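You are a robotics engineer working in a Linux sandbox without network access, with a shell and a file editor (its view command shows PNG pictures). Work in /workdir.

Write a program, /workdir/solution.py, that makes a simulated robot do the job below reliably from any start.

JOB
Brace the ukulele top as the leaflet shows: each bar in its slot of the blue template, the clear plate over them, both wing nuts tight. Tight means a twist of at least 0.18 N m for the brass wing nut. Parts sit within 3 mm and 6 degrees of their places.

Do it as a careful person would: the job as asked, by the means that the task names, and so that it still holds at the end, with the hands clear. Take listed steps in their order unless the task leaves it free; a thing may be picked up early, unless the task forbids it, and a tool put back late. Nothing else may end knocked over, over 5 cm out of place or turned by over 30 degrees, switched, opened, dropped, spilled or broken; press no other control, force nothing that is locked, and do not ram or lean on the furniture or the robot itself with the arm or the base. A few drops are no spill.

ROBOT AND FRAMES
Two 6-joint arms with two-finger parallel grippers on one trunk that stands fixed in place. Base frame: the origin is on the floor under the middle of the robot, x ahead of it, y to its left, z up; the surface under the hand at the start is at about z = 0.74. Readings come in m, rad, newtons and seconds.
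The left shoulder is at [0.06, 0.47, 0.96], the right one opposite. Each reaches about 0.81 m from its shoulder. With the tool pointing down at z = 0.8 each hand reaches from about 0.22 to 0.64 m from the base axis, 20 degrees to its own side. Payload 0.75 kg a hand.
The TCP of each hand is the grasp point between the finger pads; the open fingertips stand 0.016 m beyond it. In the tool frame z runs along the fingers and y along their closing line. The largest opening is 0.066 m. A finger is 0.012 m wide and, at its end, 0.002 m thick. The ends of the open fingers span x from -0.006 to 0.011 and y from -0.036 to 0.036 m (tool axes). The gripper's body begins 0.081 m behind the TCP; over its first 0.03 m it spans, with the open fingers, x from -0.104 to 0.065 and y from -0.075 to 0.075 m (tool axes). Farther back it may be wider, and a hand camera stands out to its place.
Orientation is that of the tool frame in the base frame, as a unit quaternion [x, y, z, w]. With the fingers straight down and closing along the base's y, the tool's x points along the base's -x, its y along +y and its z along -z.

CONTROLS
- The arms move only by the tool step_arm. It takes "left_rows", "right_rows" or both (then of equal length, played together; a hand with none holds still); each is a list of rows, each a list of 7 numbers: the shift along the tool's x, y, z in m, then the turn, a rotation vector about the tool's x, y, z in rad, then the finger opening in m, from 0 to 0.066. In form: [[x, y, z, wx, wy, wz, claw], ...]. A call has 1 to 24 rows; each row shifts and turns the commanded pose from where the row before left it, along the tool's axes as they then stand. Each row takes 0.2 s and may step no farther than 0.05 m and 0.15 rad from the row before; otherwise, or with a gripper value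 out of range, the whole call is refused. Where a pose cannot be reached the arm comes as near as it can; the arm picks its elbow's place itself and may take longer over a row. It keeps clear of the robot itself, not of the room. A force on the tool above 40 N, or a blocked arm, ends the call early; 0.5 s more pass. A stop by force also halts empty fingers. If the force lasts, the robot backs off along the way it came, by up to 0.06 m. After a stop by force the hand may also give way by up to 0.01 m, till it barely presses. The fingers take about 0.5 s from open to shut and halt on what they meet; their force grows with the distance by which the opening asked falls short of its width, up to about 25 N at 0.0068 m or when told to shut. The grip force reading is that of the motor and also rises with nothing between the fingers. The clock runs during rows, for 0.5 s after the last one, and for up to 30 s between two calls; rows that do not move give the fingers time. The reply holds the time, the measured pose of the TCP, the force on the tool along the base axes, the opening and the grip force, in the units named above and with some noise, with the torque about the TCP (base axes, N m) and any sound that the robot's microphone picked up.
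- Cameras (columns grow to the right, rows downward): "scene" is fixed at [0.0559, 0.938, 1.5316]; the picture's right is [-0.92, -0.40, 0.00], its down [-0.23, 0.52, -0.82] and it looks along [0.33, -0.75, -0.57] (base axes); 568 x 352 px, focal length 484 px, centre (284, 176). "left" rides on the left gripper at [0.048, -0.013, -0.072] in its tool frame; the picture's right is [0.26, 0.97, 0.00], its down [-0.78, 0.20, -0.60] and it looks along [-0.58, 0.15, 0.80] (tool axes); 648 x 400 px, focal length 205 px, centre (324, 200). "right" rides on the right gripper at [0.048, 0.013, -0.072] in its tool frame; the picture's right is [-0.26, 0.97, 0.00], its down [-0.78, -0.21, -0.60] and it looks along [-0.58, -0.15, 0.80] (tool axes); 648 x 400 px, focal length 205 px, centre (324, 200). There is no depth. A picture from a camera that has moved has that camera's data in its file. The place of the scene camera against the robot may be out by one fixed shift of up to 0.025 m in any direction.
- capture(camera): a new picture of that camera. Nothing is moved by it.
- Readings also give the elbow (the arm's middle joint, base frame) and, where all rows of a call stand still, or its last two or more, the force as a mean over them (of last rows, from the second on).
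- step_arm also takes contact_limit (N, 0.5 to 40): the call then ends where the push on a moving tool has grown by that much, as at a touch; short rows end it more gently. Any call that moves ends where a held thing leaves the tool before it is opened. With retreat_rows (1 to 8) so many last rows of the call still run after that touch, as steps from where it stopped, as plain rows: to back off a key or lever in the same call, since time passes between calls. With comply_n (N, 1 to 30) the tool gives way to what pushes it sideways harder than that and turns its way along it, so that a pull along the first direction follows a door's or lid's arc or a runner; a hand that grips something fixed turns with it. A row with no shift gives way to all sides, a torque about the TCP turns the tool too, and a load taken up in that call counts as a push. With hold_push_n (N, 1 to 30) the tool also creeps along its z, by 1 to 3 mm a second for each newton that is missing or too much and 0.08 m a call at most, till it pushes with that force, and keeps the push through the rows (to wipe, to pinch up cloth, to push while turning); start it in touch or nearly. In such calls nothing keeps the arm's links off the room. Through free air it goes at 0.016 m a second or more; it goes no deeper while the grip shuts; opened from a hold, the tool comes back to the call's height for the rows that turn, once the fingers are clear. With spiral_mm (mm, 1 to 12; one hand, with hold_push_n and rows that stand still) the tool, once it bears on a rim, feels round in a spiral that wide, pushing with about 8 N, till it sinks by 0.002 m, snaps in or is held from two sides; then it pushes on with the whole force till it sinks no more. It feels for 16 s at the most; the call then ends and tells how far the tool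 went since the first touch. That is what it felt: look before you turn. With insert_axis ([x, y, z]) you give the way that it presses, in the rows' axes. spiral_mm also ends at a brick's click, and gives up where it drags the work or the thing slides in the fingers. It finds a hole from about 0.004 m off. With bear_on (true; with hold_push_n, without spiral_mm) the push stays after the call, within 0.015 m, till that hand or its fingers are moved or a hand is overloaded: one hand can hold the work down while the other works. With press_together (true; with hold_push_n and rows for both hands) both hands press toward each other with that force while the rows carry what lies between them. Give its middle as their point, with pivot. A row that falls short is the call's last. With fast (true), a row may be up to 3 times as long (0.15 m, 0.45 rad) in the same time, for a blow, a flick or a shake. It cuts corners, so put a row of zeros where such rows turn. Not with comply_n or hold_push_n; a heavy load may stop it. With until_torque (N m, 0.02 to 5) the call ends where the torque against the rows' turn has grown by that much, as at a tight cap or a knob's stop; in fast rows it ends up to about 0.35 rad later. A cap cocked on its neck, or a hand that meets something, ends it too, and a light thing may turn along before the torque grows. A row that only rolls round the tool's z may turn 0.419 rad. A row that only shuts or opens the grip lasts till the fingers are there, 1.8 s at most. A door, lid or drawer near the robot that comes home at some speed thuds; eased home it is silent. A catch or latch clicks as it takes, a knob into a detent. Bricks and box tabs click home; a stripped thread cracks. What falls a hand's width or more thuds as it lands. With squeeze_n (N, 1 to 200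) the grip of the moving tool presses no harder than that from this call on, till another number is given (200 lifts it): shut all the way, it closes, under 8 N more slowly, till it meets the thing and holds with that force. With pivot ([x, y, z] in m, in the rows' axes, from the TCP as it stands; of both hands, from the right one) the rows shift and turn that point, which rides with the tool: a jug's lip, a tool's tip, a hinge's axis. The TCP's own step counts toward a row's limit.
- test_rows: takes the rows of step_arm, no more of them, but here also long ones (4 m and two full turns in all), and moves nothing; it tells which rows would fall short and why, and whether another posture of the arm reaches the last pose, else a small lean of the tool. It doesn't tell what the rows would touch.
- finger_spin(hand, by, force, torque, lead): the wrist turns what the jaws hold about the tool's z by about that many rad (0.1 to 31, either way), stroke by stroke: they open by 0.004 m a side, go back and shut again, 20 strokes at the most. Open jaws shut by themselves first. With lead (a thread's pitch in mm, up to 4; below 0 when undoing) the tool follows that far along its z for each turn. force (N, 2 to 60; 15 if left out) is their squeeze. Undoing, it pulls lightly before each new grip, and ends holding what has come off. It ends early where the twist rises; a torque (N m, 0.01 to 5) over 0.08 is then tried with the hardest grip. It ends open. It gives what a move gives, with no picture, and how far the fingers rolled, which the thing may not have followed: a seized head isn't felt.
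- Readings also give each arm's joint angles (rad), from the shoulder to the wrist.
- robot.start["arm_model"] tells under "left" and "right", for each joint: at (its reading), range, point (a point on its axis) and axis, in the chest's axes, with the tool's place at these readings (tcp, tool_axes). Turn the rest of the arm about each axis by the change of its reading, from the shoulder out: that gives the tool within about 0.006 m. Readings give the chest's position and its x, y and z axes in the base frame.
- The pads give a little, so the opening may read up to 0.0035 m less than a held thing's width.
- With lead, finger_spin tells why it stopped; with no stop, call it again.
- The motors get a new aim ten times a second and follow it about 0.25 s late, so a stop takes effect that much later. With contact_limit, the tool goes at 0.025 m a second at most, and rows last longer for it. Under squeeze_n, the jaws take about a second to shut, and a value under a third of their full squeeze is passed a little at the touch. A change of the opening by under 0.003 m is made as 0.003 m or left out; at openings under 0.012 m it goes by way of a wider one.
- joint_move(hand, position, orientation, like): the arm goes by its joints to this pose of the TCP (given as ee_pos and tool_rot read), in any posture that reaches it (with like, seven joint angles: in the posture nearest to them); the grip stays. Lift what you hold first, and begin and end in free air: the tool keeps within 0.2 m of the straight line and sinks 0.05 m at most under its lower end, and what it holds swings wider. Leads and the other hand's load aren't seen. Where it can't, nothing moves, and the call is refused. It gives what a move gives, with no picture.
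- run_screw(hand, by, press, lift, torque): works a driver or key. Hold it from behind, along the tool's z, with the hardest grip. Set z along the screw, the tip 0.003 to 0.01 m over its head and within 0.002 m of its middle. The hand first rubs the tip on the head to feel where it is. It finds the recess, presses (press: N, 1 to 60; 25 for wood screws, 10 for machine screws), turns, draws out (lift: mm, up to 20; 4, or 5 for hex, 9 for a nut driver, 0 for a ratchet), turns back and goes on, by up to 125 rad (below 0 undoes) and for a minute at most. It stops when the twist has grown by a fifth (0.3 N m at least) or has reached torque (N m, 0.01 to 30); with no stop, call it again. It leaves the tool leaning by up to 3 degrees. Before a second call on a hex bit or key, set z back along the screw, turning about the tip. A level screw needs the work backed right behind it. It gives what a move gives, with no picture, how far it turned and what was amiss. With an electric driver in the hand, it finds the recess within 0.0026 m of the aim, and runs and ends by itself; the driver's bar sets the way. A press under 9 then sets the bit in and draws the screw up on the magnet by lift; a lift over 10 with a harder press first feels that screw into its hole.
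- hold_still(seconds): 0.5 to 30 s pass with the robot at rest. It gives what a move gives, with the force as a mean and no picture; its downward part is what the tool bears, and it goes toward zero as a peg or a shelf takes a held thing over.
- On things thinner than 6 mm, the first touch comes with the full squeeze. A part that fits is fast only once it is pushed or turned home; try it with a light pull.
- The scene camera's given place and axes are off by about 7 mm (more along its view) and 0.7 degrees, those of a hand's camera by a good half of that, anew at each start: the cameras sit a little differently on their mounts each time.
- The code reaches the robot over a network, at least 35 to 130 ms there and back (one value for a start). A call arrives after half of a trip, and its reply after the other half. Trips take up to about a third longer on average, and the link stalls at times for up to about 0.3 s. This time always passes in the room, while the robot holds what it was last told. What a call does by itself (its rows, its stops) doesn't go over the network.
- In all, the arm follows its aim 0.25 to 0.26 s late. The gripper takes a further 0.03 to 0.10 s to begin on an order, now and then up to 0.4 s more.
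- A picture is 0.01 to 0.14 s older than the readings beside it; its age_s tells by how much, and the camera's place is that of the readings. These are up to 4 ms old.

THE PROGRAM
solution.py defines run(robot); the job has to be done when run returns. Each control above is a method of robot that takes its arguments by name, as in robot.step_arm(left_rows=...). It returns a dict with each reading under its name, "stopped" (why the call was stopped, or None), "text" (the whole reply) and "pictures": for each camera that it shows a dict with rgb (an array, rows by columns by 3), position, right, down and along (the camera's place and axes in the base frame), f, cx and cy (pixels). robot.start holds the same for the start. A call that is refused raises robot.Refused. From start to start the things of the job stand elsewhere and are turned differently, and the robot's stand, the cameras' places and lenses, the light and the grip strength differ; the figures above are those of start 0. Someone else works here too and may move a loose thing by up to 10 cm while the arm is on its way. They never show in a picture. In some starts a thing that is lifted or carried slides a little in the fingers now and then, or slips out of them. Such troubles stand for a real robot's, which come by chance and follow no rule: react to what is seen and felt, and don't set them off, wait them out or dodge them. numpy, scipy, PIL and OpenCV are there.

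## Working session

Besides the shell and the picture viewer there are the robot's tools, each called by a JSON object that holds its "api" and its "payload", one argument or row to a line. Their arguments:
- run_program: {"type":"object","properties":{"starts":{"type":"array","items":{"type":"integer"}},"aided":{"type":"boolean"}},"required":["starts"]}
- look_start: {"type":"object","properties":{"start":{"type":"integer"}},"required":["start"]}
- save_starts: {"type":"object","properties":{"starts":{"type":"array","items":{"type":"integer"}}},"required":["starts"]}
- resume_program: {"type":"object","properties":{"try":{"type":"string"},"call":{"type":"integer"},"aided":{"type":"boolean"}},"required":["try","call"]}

Start 0 reads:
clock: 0.0
left_ee_pos: [0.3485, 0.23, 1.0877]
left_tool_rot: [0.001, 1.0, 0.004, -0.006]
left_ft_force: [0.5, 0.2, -1.0]
left_torque: [0.03, -0.01, 0.01]
left_finger_gap: 0.0659
left_gripper_force: 0.0
left_joint angles: [0.693, 0.068, 0.0, 1.395, 0.002, 1.695, 0.689]
left_elbow: [0.122, 0.4189, 1.255]
right_ee_pos: [0.3357, -0.1072, 0.9965]
right_tool_rot: [-0.003, 1.0, -0.006, -0.004]
right_ft_force: [-0.7, 0.3, -0.8]
right_torque: [0.0, -0.03, 0.01]
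right_finger_gap: 0.0659
right_gripper_force: 0.1
right_joint angles: [0.922, 0.354, 0.0, 1.299, 0.0, 1.506, 0.916]
right_elbow: [0.1568, -0.343, 1.221]
chest position: [0.0001, 0.0001, 0.9599]
chest axes: [[1.0, 0.0, 0.0], [0.0, 1.0, 0.0], [0.0, 0.0, 1.0]]
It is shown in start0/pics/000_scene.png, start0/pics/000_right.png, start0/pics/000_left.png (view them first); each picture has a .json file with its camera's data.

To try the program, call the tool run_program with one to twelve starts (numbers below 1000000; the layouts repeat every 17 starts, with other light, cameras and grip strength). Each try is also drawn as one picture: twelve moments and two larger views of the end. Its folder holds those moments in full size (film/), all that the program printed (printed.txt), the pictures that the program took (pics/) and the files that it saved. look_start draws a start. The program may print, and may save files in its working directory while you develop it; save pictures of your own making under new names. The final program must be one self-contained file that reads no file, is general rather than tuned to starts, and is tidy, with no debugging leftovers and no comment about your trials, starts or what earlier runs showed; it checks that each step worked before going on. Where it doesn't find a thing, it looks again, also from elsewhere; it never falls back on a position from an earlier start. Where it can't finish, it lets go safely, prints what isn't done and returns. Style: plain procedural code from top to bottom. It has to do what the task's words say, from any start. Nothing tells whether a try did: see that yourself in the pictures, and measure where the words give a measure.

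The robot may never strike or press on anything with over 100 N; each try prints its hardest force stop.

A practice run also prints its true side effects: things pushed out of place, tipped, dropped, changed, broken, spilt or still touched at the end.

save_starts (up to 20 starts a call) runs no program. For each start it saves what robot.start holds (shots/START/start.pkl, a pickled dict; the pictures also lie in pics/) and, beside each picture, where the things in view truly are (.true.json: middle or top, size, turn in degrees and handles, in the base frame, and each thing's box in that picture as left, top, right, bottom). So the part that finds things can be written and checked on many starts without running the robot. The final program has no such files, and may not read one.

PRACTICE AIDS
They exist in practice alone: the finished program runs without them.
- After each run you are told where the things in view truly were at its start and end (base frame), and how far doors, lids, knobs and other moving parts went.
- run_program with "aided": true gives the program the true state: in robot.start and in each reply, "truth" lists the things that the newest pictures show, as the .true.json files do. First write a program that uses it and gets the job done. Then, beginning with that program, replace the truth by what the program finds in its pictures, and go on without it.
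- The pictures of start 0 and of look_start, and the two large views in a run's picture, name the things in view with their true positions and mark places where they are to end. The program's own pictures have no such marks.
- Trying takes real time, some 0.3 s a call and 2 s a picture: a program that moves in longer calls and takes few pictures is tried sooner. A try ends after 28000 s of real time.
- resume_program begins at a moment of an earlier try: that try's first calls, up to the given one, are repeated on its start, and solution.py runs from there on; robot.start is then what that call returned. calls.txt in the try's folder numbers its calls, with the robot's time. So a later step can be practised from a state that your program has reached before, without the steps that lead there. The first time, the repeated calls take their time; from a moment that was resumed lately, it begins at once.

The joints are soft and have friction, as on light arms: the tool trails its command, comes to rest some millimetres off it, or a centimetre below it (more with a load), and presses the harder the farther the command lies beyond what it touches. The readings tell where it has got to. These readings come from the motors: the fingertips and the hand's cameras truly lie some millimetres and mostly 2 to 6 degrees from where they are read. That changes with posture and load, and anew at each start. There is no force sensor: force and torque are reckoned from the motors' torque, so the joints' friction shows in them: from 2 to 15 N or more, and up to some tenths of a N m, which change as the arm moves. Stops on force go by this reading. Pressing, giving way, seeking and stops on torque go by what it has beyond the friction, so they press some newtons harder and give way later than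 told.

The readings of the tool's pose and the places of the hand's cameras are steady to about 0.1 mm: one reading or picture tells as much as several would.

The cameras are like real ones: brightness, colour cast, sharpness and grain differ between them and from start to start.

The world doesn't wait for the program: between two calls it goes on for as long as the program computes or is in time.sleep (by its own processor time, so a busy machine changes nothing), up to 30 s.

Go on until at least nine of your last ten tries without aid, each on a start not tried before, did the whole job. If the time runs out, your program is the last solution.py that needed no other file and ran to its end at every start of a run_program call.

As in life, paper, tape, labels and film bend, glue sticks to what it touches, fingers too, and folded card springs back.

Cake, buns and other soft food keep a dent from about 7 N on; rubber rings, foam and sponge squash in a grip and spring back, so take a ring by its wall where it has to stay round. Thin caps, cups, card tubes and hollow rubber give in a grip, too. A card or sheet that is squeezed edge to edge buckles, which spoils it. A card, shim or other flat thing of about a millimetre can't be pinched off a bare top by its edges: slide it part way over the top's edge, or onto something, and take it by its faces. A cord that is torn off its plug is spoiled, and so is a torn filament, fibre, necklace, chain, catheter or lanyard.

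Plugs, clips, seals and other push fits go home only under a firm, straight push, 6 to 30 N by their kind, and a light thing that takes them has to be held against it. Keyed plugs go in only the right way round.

```bash
cd /workdir; ls -laR . | head -50; cat start0/pics/*.json; nproc; free -g; python3 --version
```

```text
.:
total 16
drwxr-xr-x  4 agent agent 4096 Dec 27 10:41 .
drwxr-xr-x 22 root  root  4096 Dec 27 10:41 ..
drwxr-xr-x  2 agent agent 4096 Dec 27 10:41 pics
drwxr-xr-x  3 agent agent 4096 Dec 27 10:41 start0

./pics:
total 8
drwxr-xr-x 2 agent agent 4096 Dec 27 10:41 .
drwxr-xr-x 4 agent agent 4096 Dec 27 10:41 ..

./start0:
total 12
drwxr-xr-x 3 agent agent 4096 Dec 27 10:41 .
drwxr-xr-x 4 agent agent 4096 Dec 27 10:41 ..
drwxr-xr-x 2 agent agent 4096 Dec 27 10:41 pics

./start0/pics:
total 1064
drwxr-xr-x 2 agent agent   4096 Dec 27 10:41 .
drwxr-xr-x 3 agent agent   4096 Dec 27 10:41 ..
-rw-r--r-- 1 agent agent    197 Jan  1  1970 000_left.json
-rw-r--r-- 1 agent agent 398373 Jan  1  1970 000_left.png
-rw-r--r-- 1 agent agent    200 Jan  1  1970 000_right.json
-rw-r--r-- 1 agent agent 355922 Jan  1  1970 000_right.png
-rw-r--r-- 1 agent agent    198 Jan  1  1970 000_scene.json
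-rw-r--r-- 1 agent agent 308944 Jan  1  1970 000_scene.png
{"position": [0.3014, 0.217, 1.1598], "right": [-0.2538, 0.9672, 0.0123], "down": [0.7826, 0.1979, 0.5903], "along": [0.5685, 0.1595, -0.8071], "f": 204.7, "cx": 324.0, "cy": 200.0, "age_s": 0.037}{"position": [0.2889, -0.0928, 1.0687], "right": [0.2511, 0.9679, -0.0137], "down": [0.781, -0.1941, 0.5936], "along": [0.5719, -0.1598, -0.8047], "f": 204.7, "cx": 324.0, "cy": 200.0, "age_s": 0.042}{"position": [0.0559, 0.938, 1.5316], "right": [-0.9159, -0.4013, 0.0], "down": [-0.2273, 0.5187, -0.8242], "along": [0.3307, -0.7549, -0.5663], "f": 483.6, "cx": 284.0, "cy": 176.0, "age_s": 0.017}2
               total        used        free      shared  buff/cache   available
Mem:               3           0           3           0           0           3
Swap:              0           0           0
Python 3.13.15
```

View /workdir/start0/pics/000_scene.png

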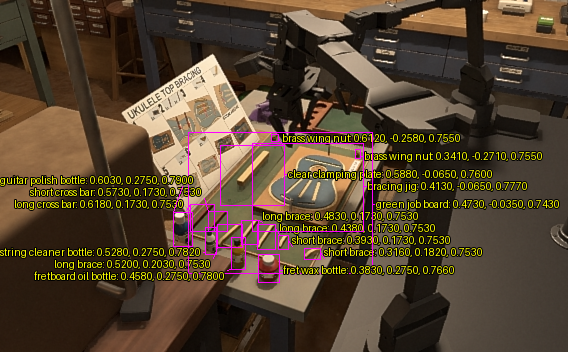

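View /workdir/start0/pics/000_right.png

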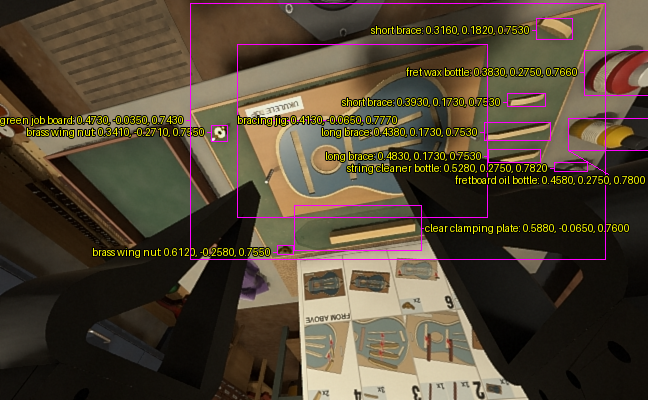

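View /workdir/start0/pics/000_left.png

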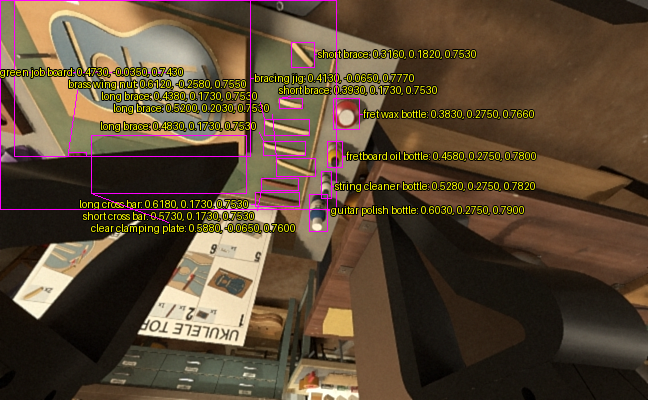

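{"api": "save_starts", "payload": {
  "starts": [0,1,2,3,4,5,6,7,8,9,10,11,12,13,14,15,16]
}}

```text
shots/0: start.pkl, pics/000_scene.true.json, pics/000_right.true.json, pics/000_left.true.json
shots/1: start.pkl, pics/000_scene.true.json, pics/000_right.true.json, pics/000_left.true.json
shots/2: start.pkl, pics/000_scene.true.json, pics/000_right.true.json, pics/000_left.true.json
shots/3: start.pkl, pics/000_scene.true.json, pics/000_right.true.json, pics/000_left.true.json
shots/4: start.pkl, pics/000_scene.true.json, pics/000_right.true.json, pics/000_left.true.json
shots/5: start.pkl, pics/000_scene.true.json, pics/000_right.true.json, pics/000_left.true.json
shots/6: start.pkl, pics/000_scene.true.json, pics/000_right.true.json, pics/000_left.true.json
shots/7: start.pkl, pics/000_scene.true.json, pics/000_right.true.json, pics/000_left.true.json
shots/8: start.pkl, pics/000_scene.true.json, pics/000_right.true.json, pics/000_left.true.json
shots/9: start.pkl, pics/000_scene.true.json, pics/000_right.true.json, pics/000_left.true.json
shots/10: start.pkl, pics/000_scene.true.json, pics/000_right.true.json, pics/000_left.true.json
shots/11: start.pkl, pics/000_scene.true.json, pics/000_right.true.json, pics/000_left.true.json
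shots/12: start.pkl, pics/000_scene.true.json, pics/000_right.true.json, pics/000_left.true.json
shots/13: start.pkl, pics/000_scene.true.json, pics/000_right.true.json, pics/000_left.true.json
shots/14: start.pkl, pics/000_scene.true.json, pics/000_right.true.json, pics/000_left.true.json
shots/15: start.pkl, pics/000_scene.true.json, pics/000_right.true.json, pics/000_left.true.json
shots/16: start.pkl, pics/000_scene.true.json, pics/000_right.true.json, pics/000_left.true.json
```

{"api": "look_start", "payload": {
  "start": 1
}}

```text
clock: 0.0
left_ee_pos: [0.3487, 0.2298, 1.024]
left_tool_rot: [0.002, 1.0, 0.005, -0.005]
left_ft_force: [-0.1, -0.4, -0.3]
left_torque: [0.01, 0.04, -0.02]
left_finger_gap: 0.0661
left_gripper_force: 0.0
left_joint angles: [0.695, 0.07, 0.0, 1.606, 0.0, 1.482, 0.691]
left_elbow: [0.1222, 0.4189, 1.255]
right_ee_pos: [0.3456, -0.067, 0.9888]
right_tool_rot: [-0.002, 1.0, -0.006, -0.006]
right_ft_force: [-0.1, 0.7, -0.8]
right_torque: [0.02, -0.03, 0.01]
right_finger_gap: 0.0661
right_gripper_force: 0.1
right_joint angles: [0.953, 0.506, 0.0, 1.082, 0.003, 1.571, 0.949]
right_elbow: [0.1741, -0.309, 1.194]
chest position: [-0.0001, -0.0001, 0.96]
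chest axes: [[1.0, -0.0002, 0.0], [0.0002, 1.0, 0.0], [0.0, 0.0, 1.0]]
pictures: runs/002_start1/pics/000_scene.png, runs/002_start1/pics/000_right.png, runs/002_start1/pics/000_left.png
```

```bash
cd /workdir; ls shots/0 shots/0/pics; cat shots/0/pics/000_scene.true.json; echo; python3 -c "
import pickle
s=pickle.load(open('shots/0/start.pkl','rb'))
for k,v in s.items():
    if k=='pictures':
        for c,p in v.items(): print(c,{a:(b if a!='rgb' else b.shape) for a,b in p.items()})
    else: print(k,v)
"; pip list 2>/dev/null
```

```text
shots/0:
pics
start.pkl

shots/0/pics:
000_left.json
000_left.png
000_left.true.json
000_right.json
000_right.png
000_right.true.json
000_scene.json
000_scene.png
000_scene.true.json
{"time_s": 0.0, "things": [{"name": "long cross bar", "centre": [0.618, 0.173, 0.753], "size": [0.108, 0.009, 0.013], "yaw": -90.0, "tilt": 0, "foot_top_z": [0.747, 0.76], "box": [190, 204, 214, 231]}, {"name": "short cross bar", "centre": [0.573, 0.173, 0.753], "size": [0.084, 0.009, 0.013], "yaw": -90.0, "tilt": 0, "foot_top_z": [0.747, 0.76], "box": [208, 211, 227, 231]}, {"name": "long brace", "centre": [0.52, 0.203, 0.753], "size": [0.088, 0.007, 0.013], "yaw": 81.0, "tilt": 0, "foot_top_z": [0.747, 0.76], "box": [217, 224, 242, 247]}, {"name": "long brace", "centre": [0.483, 0.173, 0.753], "size": [0.088, 0.007, 0.013], "yaw": -90.0, "tilt": 0, "foot_top_z": [0.747, 0.76], "box": [241, 220, 258, 244]}, {"name": "long brace", "centre": [0.438, 0.173, 0.753], "size": [0.088, 0.007, 0.013], "yaw": -90.0, "tilt": 0, "foot_top_z": [0.747, 0.76], "box": [257, 224, 275, 249]}, {"name": "short brace", "centre": [0.393, 0.173, 0.753], "size": [0.042, 0.007, 0.013], "yaw": -90.0, "tilt": 0, "foot_top_z": [0.747, 0.76], "box": [278, 235, 288, 249]}, {"name":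 "short brace", "centre": [0.316, 0.182, 0.753], "size": [0.042, 0.007, 0.013], "yaw": 59.0, "tilt": 0, "foot_top_z": [0.747, 0.76], "box": [304, 248, 320, 259]}, {"name": "clear clamping plate", "centre": [0.588, -0.065, 0.76], "size": [0.32, 0.084, 0.026], "yaw": -90.0, "tilt": 0, "foot_top_z": [0.747, 0.773], "box": [220, 145, 284, 205]}, {"name": "brass wing nut", "centre": [0.341, -0.271, 0.755], "size": [0.034, 0.015, 0.017], "yaw": -61.0, "tilt": 0, "foot_top_z": [0.747, 0.764], "box": [355, 149, 360, 158]}, {"name": "brass wing nut", "centre": [0.612, -0.258, 0.755], "size": [0.034, 0.015, 0.017], "yaw": 76.0, "tilt": 0, "foot_top_z": [0.747, 0.764], "box": [271, 134, 278, 141]}, {"name": "bracing jig", "centre": [0.413, -0.065, 0.777], "size": [0.324, 0.2, 0.06], "yaw": -90.0, "tilt": 0, "foot_top_z": [0.747, 0.807], "box": [252, 143, 363, 231]}, {"name": "green job board", "centre": [0.473, -0.035, 0.743], "size": [0.54, 0.34, 0.007], "yaw": -90.0, "tilt": 0, "foot_top_z": [0.74, 0.747], "box": [188, 132, 372, 273]}, {"name": "fret wax bottle", "centre": [0.383, 0.275, 0.766], "size": [0.046, 0.046, 0.052], "yaw": -90.0, "tilt": 0, "foot_top_z": [0.74, 0.792], "box": [258, 254, 279, 282]}, {"name": "fretboard oil bottle", "centre": [0.458, 0.275, 0.78], "size": [0.028, 0.028, 0.08], "yaw": -90.0, "tilt": 0, "foot_top_z": [0.74, 0.82], "box": [231, 237, 245, 269]}, {"name": "string cleaner bottle", "centre": [0.528, 0.275, 0.782], "size": [0.022, 0.022, 0.085], "yaw": -90.0, "tilt": 0, "foot_top_z": [0.74, 0.825], "box": [205, 227, 216, 254]}, {"name": "guitar polish bottle", "centre": [0.603, 0.275, 0.79], "size": [0.038, 0.038, 0.1], "yaw": -90.0, "tilt": 0, "foot_top_z": [0.74, 0.84], "box": [173, 212, 192, 246]}]}
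stopped None
text clock: 0.0
left_ee_pos: [0.3485, 0.23, 1.0877]
left_tool_rot: [0.001, 1.0, 0.004, -0.006]
left_ft_force: [0.5, 0.2, -1.0]
left_torque: [0.03, -0.01, 0.01]
left_finger_gap: 0.0659
left_gripper_force: 0.0
left_joint angles: [0.693, 0.068, 0.0, 1.395, 0.002, 1.695, 0.689]
left_elbow: [0.122, 0.4189, 1.255]
right_ee_pos: [0.3357, -0.1072, 0.9965]
right_tool_rot: [-0.003, 1.0, -0.006, -0.004]
right_ft_force: [-0.7, 0.3, -0.8]
right_torque: [0.0, -0.03, 0.01]
right_finger_gap: 0.0659
right_gripper_force: 0.1
right_joint angles: [0.922, 0.354, 0.0, 1.299, 0.0, 1.506, 0.916]
right_elbow: [0.1568, -0.343, 1.221]
chest position: [0.0001, 0.0001, 0.9599]
chest axes: [[1.0, 0.0, 0.0], [0.0, 1.0, 0.0], [0.0, 0.0, 1.0]]
clock 0.0
left_ee_pos [0.3485, 0.23, 1.0877]
left_tool_rot [0.001, 1.0, 0.004, -0.006]
left_ft_force [0.5, 0.2, -1.0]
left_torque [0.03, -0.01, 0.01]
left_finger_gap 0.0659
left_gripper_force 0.0
left_joint angles [0.693, 0.068, 0.0, 1.395, 0.002, 1.695, 0.689]
left_elbow [0.122, 0.4189, 1.255]
right_ee_pos [0.3357, -0.1072, 0.9965]
right_tool_rot [-0.003, 1.0, -0.006, -0.004]
right_ft_force [-0.7, 0.3, -0.8]
right_torque [0.0, -0.03, 0.01]
right_finger_gap 0.0659
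right_gripper_force 0.1
right_joint angles [0.922, 0.354, 0.0, 1.299, 0.0, 1.506, 0.916]
right_elbow [0.1568, -0.343, 1.221]
chest position [0.0001, 0.0001, 0.9599]
chest axes [[1.0, 0.0, 0.0], [0.0, 1.0, 0.0], [0.0, 0.0, 1.0]]
scene {'position': array([0.0559, 0.938 , 1.5316]), 'right': array([-0.9159, -0.4013,  0.    ]), 'down': array([-0.2273,  0.5187, -0.8242]), 'along': array([ 0.3307, -0.7549, -0.5663]), 'f': 483.6, 'cx': 284.0, 'cy': 176.0, 'age_s': 0.017, 'rgb': (352, 568, 3)}
right {'position': array([ 0.2889, -0.0928,  1.0687]), 'right': array([ 0.2511,  0.9679, -0.0137]), 'down': array([ 0.781 , -0.1941,  0.5936]), 'along': array([ 0.5719, -0.1598, -0.8047]), 'f': 204.7, 'cx': 324.0, 'cy': 200.0, 'age_s': 0.042, 'rgb': (400, 648, 3)}
left {'position': array([0.3014, 0.217 , 1.1598]), 'right': array([-0.2538,  0.9672,  0.0123]), 'down': array([0.7826, 0.1979, 0.5903]), 'along': array([ 0.5685,  0.1595, -0.8071]), 'f': 204.7, 'cx': 324.0, 'cy': 200.0, 'age_s': 0.037, 'rgb': (400, 648, 3)}
arm_model {'left': {'at': [0.69307, 0.06877, 0.0, 1.39452, 0.00105, 1.69419, 0.69028], 'range': [[-3.05433, 3.05433], [-1.81514, 1.22173], [0.0, 0.0], [0.03491, 3.10669], [-3.05433, 3.05433], [-1.8326, 2.19911], [-3.05433, 3.05433]], 'point': [[0.06, 0.47, -0.0481], [0.06, 0.47, 0.0], [0.06, 0.47, 0.0], [0.1216, 0.4189, 0.2952], [0.2745, 0.2918, 0.3167], [0.351, 0.2283, 0.3274], [0.3496, 0.2293, 0.2227]], 'axis': [[0.0, 0.0, -1.0], [0.639, 0.7692, 0.0], [0.0, 0.0, 0.0], [0.639, 0.7692, 0.0], [-0.7648, 0.6353, -0.1073], [0.639, 0.7692, -0.0011], [0.0129, -0.0093, 0.9999]], 'slides': [False, False, False, False, False, False, False], 'tcp': [0.3485, 0.2301, 0.1277], 'tool_axes': [[-0.9999, 0.0022, 0.0121], [0.0023, 1.0, 0.0092], [-0.0121, 0.0093, -0.9999]]}, 'right': {'at': [0.92136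, 0.35378, 0.0, 1.2987, -0.00017, 1.50552, 0.9156], 'range': [[-3.05433, 3.05433], [-1.81514, 1.22173], [0.0, 0.0], [0.03491, 3.10669], [-3.05433, 3.05433], [-1.8326, 2.19911], [-3.05433, 3.05433]], 'point': [[0.06, -0.47, -0.048], [0.06, -0.47, 0.0], [0.06, -0.47, 0.0], [0.1566, -0.3427, 0.2608], [0.2772, -0.184, 0.2445], [0.3374, -0.1046, 0.2363], [0.3364, -0.106, 0.1316]], 'axis': [[0.0, 0.0, 1.0], [-0.7964, 0.6047, 0.0], [0.0, 0.0, 0.0], [-0.7964, 0.6047, 0.0], [0.6027, 0.7938, -0.0815], [-0.7964, 0.6047, -0.0003], [-0.0096, -0.0131, -0.9999]], 'slides': [False, False, False, False, False, False, False], 'tcp': [0.3356, -0.1072, 0.0366], 'tool_axes': [[-0.9999, -0.0049, 0.0089], [-0.005, 0.9999, -0.0131], [-0.0088, -0.0131, -0.9999]]}}
```

View /workdir/runs/002_start1/pics/000_scene.png

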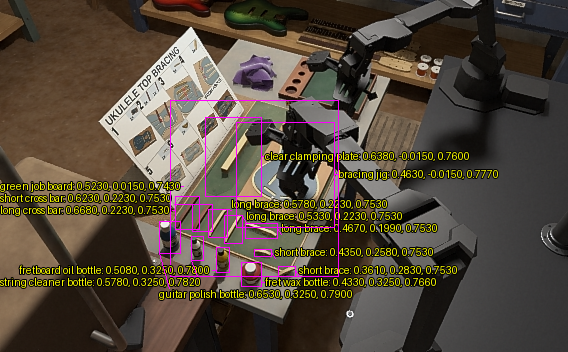

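```bash
cd /workdir; cat > /tmp/t.py <<'E'
import json,pickle
for s in range(17):
    d={}
    seen={}
    for c in ['scene','left','right']:
        for t in json.load(open(f'shots/{s}/pics/000_{c}.true.json'))['things']:
            seen[(t['name'],tuple(t['centre']))]=t
    st=pickle.load(open(f'shots/{s}/start.pkl','rb'))
    print('---',s,st['left_ee_pos'],st['right_ee_pos'],st['scene']['position'],st['scene']['f'],st['left']['f'],st['right']['f'], st['left']['rgb'].shape)
    for k,t in seen.items():
        if 'bottle' in k[0] and 'wax' not in k[0]: continue
        print('   ',t['name'],t['centre'],t['size'],t['yaw'],t['tilt'],{a:b for a,b in t.items() if a not in('name','centre','size','yaw','tilt','box','foot_top_z')})
E
python3 /tmp/t.py
```

```text
Traceback (most recent call last):
  File "/tmp/t.py", line 9, in <module>
    print('---',s,st['left_ee_pos'],st['right_ee_pos'],st['scene']['position'],st['scene']['f'],st['left']['f'],st['right']['f'], st['left']['rgb'].shape)
                                                       ~~^^^^^^^^^
KeyError: 'scene'
```

```bash
cd /workdir; mkdir -p v; python3 -c "
from PIL import Image
for c in ['scene','left','right']:
    ims=[Image.open(f'shots/{s}/pics/000_{c}.png').convert('RGB') for s in range(17)]
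    w,h=ims[0].size
    for j in range(2):
        sub=ims[j*9:j*9+9]
        M=Image.new('RGB',(w*3,h*3))
        for i,im in enumerate(sub): M.paste(im,((i%3)*w,(i//3)*h))
        M.save(f'v/m_{c}{j}.png')
"
```

```text
(no output)
```

```bash
cd /workdir; sed -i "s/st\['scene'\]/st['pictures']['scene']/g; s/st\['left'\]/st['pictures']['left']/g; s/st\['right'\]/st['pictures']['right']/g" /tmp/t.py; python3 /tmp/t.py
```

```text
--- 0 [0.3485, 0.23, 1.0877] [0.3357, -0.1072, 0.9965] [0.0559 0.938  1.5316] 483.6 204.7 204.7 (400, 648, 3)
    long cross bar [0.618, 0.173, 0.753] [0.108, 0.009, 0.013] -90.0 0 {}
    short cross bar [0.573, 0.173, 0.753] [0.084, 0.009, 0.013] -90.0 0 {}
    long brace [0.52, 0.203, 0.753] [0.088, 0.007, 0.013] 81.0 0 {}
    long brace [0.483, 0.173, 0.753] [0.088, 0.007, 0.013] -90.0 0 {}
    long brace [0.438, 0.173, 0.753] [0.088, 0.007, 0.013] -90.0 0 {}
    short brace [0.393, 0.173, 0.753] [0.042, 0.007, 0.013] -90.0 0 {}
    short brace [0.316, 0.182, 0.753] [0.042, 0.007, 0.013] 59.0 0 {}
    clear clamping plate [0.588, -0.065, 0.76] [0.32, 0.084, 0.026] -90.0 0 {}
    brass wing nut [0.341, -0.271, 0.755] [0.034, 0.015, 0.017] -61.0 0 {}
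    brass wing nut [0.612, -0.258, 0.755] [0.034, 0.015, 0.017] 76.0 0 {}
    bracing jig [0.413, -0.065, 0.777] [0.324, 0.2, 0.06] -90.0 0 {}
    green job board [0.473, -0.035, 0.743] [0.54, 0.34, 0.007] -90.0 0 {}
    fret wax bottle [0.383, 0.275, 0.766] [0.046, 0.046, 0.052] -90.0 0 {}
--- 1 [0.3487, 0.2298, 1.024] [0.3456, -0.067, 0.9888] [0.1472 0.7853 1.7712] 483.6 204.7 204.7 (400, 648, 3)
    long cross bar [0.668, 0.223, 0.753] [0.108, 0.009, 0.013] -90.0 0 {}
    short cross bar [0.623, 0.223, 0.753] [0.084, 0.009, 0.013] -90.0 0 {}
    long brace [0.578, 0.223, 0.753] [0.088, 0.007, 0.013] -90.0 0 {}
    long brace [0.533, 0.223, 0.753] [0.088, 0.007, 0.013] -90.0 0 {}
    long brace [0.467, 0.199, 0.753] [0.088, 0.007, 0.013] 180.0 0 {}
    short brace [0.435, 0.258, 0.753] [0.042, 0.007, 0.013] 9.0 0 {}
    short brace [0.361, 0.283, 0.753] [0.042, 0.007, 0.013] -136.0 14 {}
    clear clamping plate [0.638, -0.015, 0.76] [0.32, 0.084, 0.026] -90.0 0 {}
    brass wing nut [0.587, -0.278, 0.746] [0.034, 0.015, 0.017] -24.0 125 {}
    brass wing nut [0.389, -0.248, 0.755] [0.034, 0.015, 0.017] 15.0 0 {}
    bracing jig [0.463, -0.015, 0.777] [0.324, 0.2, 0.06] -90.0 0 {}
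    fret wax bottle [0.433, 0.325, 0.766] [0.046, 0.046, 0.052] -90.0 0 {}
    green job board [0.523, 0.015, 0.743] [0.54, 0.34, 0.007] -90.0 0 {}
--- 2 [0.3557, 0.3884, 1.0143] [0.3528, -0.0057, 0.9934] [-0.0617  0.8199  1.7174] 483.6 204.7 204.7 (400, 648, 3)
    long cross bar [0.454, 0.329, 0.753] [0.108, 0.009, 0.013] -89.0 0 {}
    short cross bar [0.63, 0.304, 0.753] [0.084, 0.009, 0.013] 83.0 0 {}
    long brace [0.555, 0.361, 0.753] [0.088, 0.007, 0.013] -179.0 0 {}
    long brace [0.569, 0.397, 0.743] [0.088, 0.007, 0.013] -4.0 90 {}
    long brace [0.488, 0.323, 0.753] [0.088, 0.007, 0.013] -90.0 0 {}
    short brace [0.365, 0.376, 0.753] [0.042, 0.007, 0.013] -54.0 0 {}
    short brace [0.403, 0.342, 0.753] [0.042, 0.007, 0.013] 85.0 0 {}
    clear clamping plate [0.638, 0.085, 0.76] [0.32, 0.084, 0.026] -90.0 0 {}
    brass wing nut [0.64, -0.134, 0.755] [0.034, 0.015, 0.017] 95.0 0 {}
    brass wing nut [0.412, -0.13, 0.755] [0.034, 0.015, 0.017] -48.0 0 {}
    fret wax bottle [0.433, 0.425, 0.766] [0.046, 0.046, 0.052] -90.0 0 {}
    bracing jig [0.463, 0.085, 0.777] [0.324, 0.2, 0.06] -90.0 0 {}
    green job board [0.523, 0.115, 0.743] [0.54, 0.34, 0.007] -90.0 0 {}
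--- 3 [0.3196, 0.3674, 1.0705] [0.3522, 0.0031, 0.9624] [-0.2506  1.2133  1.9248] 483.6 204.7 204.7 (400, 648, 3)
    long cross bar [0.477, 0.391, 0.753] [0.108, 0.009, 0.013] -118.0 0 {}
    short cross bar [0.205, 0.449, 0.751] [0.084, 0.009, 0.013] -95.0 10 {}
    long brace [0.428, 0.373, 0.753] [0.088, 0.007, 0.013] -90.0 0 {}
    long brace [0.383, 0.373, 0.753] [0.088, 0.007, 0.013] -90.0 0 {}
    long brace [0.338, 0.373, 0.753] [0.088, 0.007, 0.013] -90.0 0 {}
    short brace [0.222, 0.323, 0.753] [0.042, 0.007, 0.013] 179.0 0 {}
    short brace [0.308, 0.371, 0.753] [0.042, 0.007, 0.013] 89.0 0 {}
    clear clamping plate [0.488, 0.135, 0.76] [0.32, 0.084, 0.026] -90.0 0 {}
    brass wing nut [0.466, -0.06, 0.755] [0.034, 0.015, 0.017] -11.0 0 {}
    brass wing nut [0.313, -0.085, 0.755] [0.034, 0.015, 0.017] -93.0 0 {}
    bracing jig [0.313, 0.135, 0.777] [0.324, 0.2, 0.06] -90.0 0 {}
    green job board [0.373, 0.165, 0.743] [0.54, 0.34, 0.007] -90.0 0 {}
    wooden care kit [0.348, -0.25, 0.755] [0.21, 0.27, 0.03] -90.0 0 {}
    fret wax bottle [0.283, 0.475, 0.766] [0.046, 0.046, 0.052] -90.0 0 {}
--- 4 [0.3613, 0.2091, 1.0582] [0.3245, -0.138, 1.0313] [ 0.2248 -0.6873  1.4914] 465.6 204.7 204.7 (400, 648, 3)
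    long cross bar [0.618, 0.123, 0.753] [0.108, 0.009, 0.013] -90.0 0 {}
    short cross bar [0.664, 0.175, 0.744] [0.084, 0.009, 0.013] 76.0 90 {}
    long brace [0.522, 0.15, 0.753] [0.088, 0.007, 0.013] 101.0 0 {}
    long brace [0.483, 0.123, 0.753] [0.088, 0.007, 0.013] -90.0 0 {}
    long brace [0.31, 0.179, 0.753] [0.088, 0.007, 0.013] 110.0 0 {}
    short brace [0.393, 0.123, 0.753] [0.042, 0.007, 0.013] -90.0 0 {}
    short brace [0.352, 0.113, 0.753] [0.042, 0.007, 0.013] -100.0 0 {}
    clear clamping plate [0.588, -0.115, 0.76] [0.32, 0.084, 0.026] -90.0 0 {}
    brass wing nut [0.362, -0.309, 0.755] [0.034, 0.015, 0.017] 21.0 0 {}
    brass wing nut [0.478, -0.339, 0.755] [0.034, 0.015, 0.017] 27.0 0 {}
    bracing jig [0.413, -0.115, 0.777] [0.324, 0.2, 0.06] -90.0 0 {}
    fret wax bottle [0.383, 0.225, 0.766] [0.046, 0.046, 0.052] -90.0 0 {}
    green job board [0.473, -0.085, 0.743] [0.54, 0.34, 0.007] -90.0 0 {}
--- 5 [0.3134, 0.1637, 1.067] [0.2826, -0.0562, 1.0479] [0.231 0.725 1.339] 432.1 204.7 204.7 (400, 648, 3)
    long cross bar [0.618, 0.223, 0.753] [0.108, 0.009, 0.013] -90.0 0 {}
    short cross bar [0.436, 0.214, 0.753] [0.084, 0.009, 0.013] 86.0 0 {}
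    long brace [0.547, 0.219, 0.753] [0.088, 0.007, 0.013] 28.0 0 {}
    long brace [0.483, 0.223, 0.753] [0.088, 0.007, 0.013] -90.0 0 {}
    long brace [0.392, 0.241, 0.753] [0.088, 0.007, 0.013] 109.0 0 {}
    short brace [0.308, 0.294, 0.751] [0.042, 0.007, 0.013] 75.0 13 {}
    short brace [0.288, -0.021, 0.746] [0.042, 0.007, 0.013] -83.0 0 {}
    clear clamping plate [0.588, -0.015, 0.76] [0.32, 0.084, 0.026] -90.0 0 {}
    brass wing nut [0.343, -0.213, 0.755] [0.034, 0.015, 0.017] -33.0 0 {}
    brass wing nut [0.47, -0.277, 0.746] [0.034, 0.015, 0.017] -179.0 125 {}
    bracing jig [0.413, -0.015, 0.777] [0.324, 0.2, 0.06] -90.0 0 {}
    fret wax bottle [0.383, 0.325, 0.766] [0.046, 0.046, 0.052] -90.0 0 {}
    green job board [0.473, 0.015, 0.743] [0.54, 0.34, 0.007] -90.0 0 {}
--- 6 [0.4138, 0.4083, 1.0838] [0.3523, 0.0062, 0.9626] [-0.2889 -0.6699  2.1406] 483.6 204.7 204.7 (400, 648, 3)
    long cross bar [0.518, 0.273, 0.753] [0.108, 0.009, 0.013] -90.0 0 {}
    short cross bar [0.473, 0.273, 0.753] [0.084, 0.009, 0.013] -90.0 0 {}
    long brace [0.456, 0.34, 0.747] [0.088, 0.007, 0.013] 180.0 125 {}
    long brace [0.383, 0.273, 0.753] [0.088, 0.007, 0.013] -90.0 0 {}
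    long brace [0.295, 0.317, 0.753] [0.088, 0.007, 0.013] 173.0 0 {}
    short brace [0.442, 0.233, 0.753] [0.042, 0.007, 0.013] -86.0 0 {}
    clear clamping plate [0.488, 0.035, 0.76] [0.32, 0.084, 0.026] -90.0 0 {}
    brass wing nut [0.299, -0.226, 0.746] [0.034, 0.015, 0.017] -176.0 125 {}
    brass wing nut [0.246, -0.188, 0.755] [0.034, 0.015, 0.017] 54.0 0 {}
    bracing jig [0.313, 0.035, 0.777] [0.324, 0.2, 0.06] -90.0 0 {}
    green job board [0.373, 0.065, 0.743] [0.54, 0.34, 0.007] -90.0 0 {}Traceback (most recent call last):
  File "/tmp/t.py", line 12, in <module>
    print('   ',t['name'],t['centre'],t['size'],t['yaw'],t['tilt'],{a:b for a,b in t.items() if a not in('name','centre','size','yaw','tilt','box','foot_top_z')})
                                      ~^^^^^^^^
KeyError: 'size'
```

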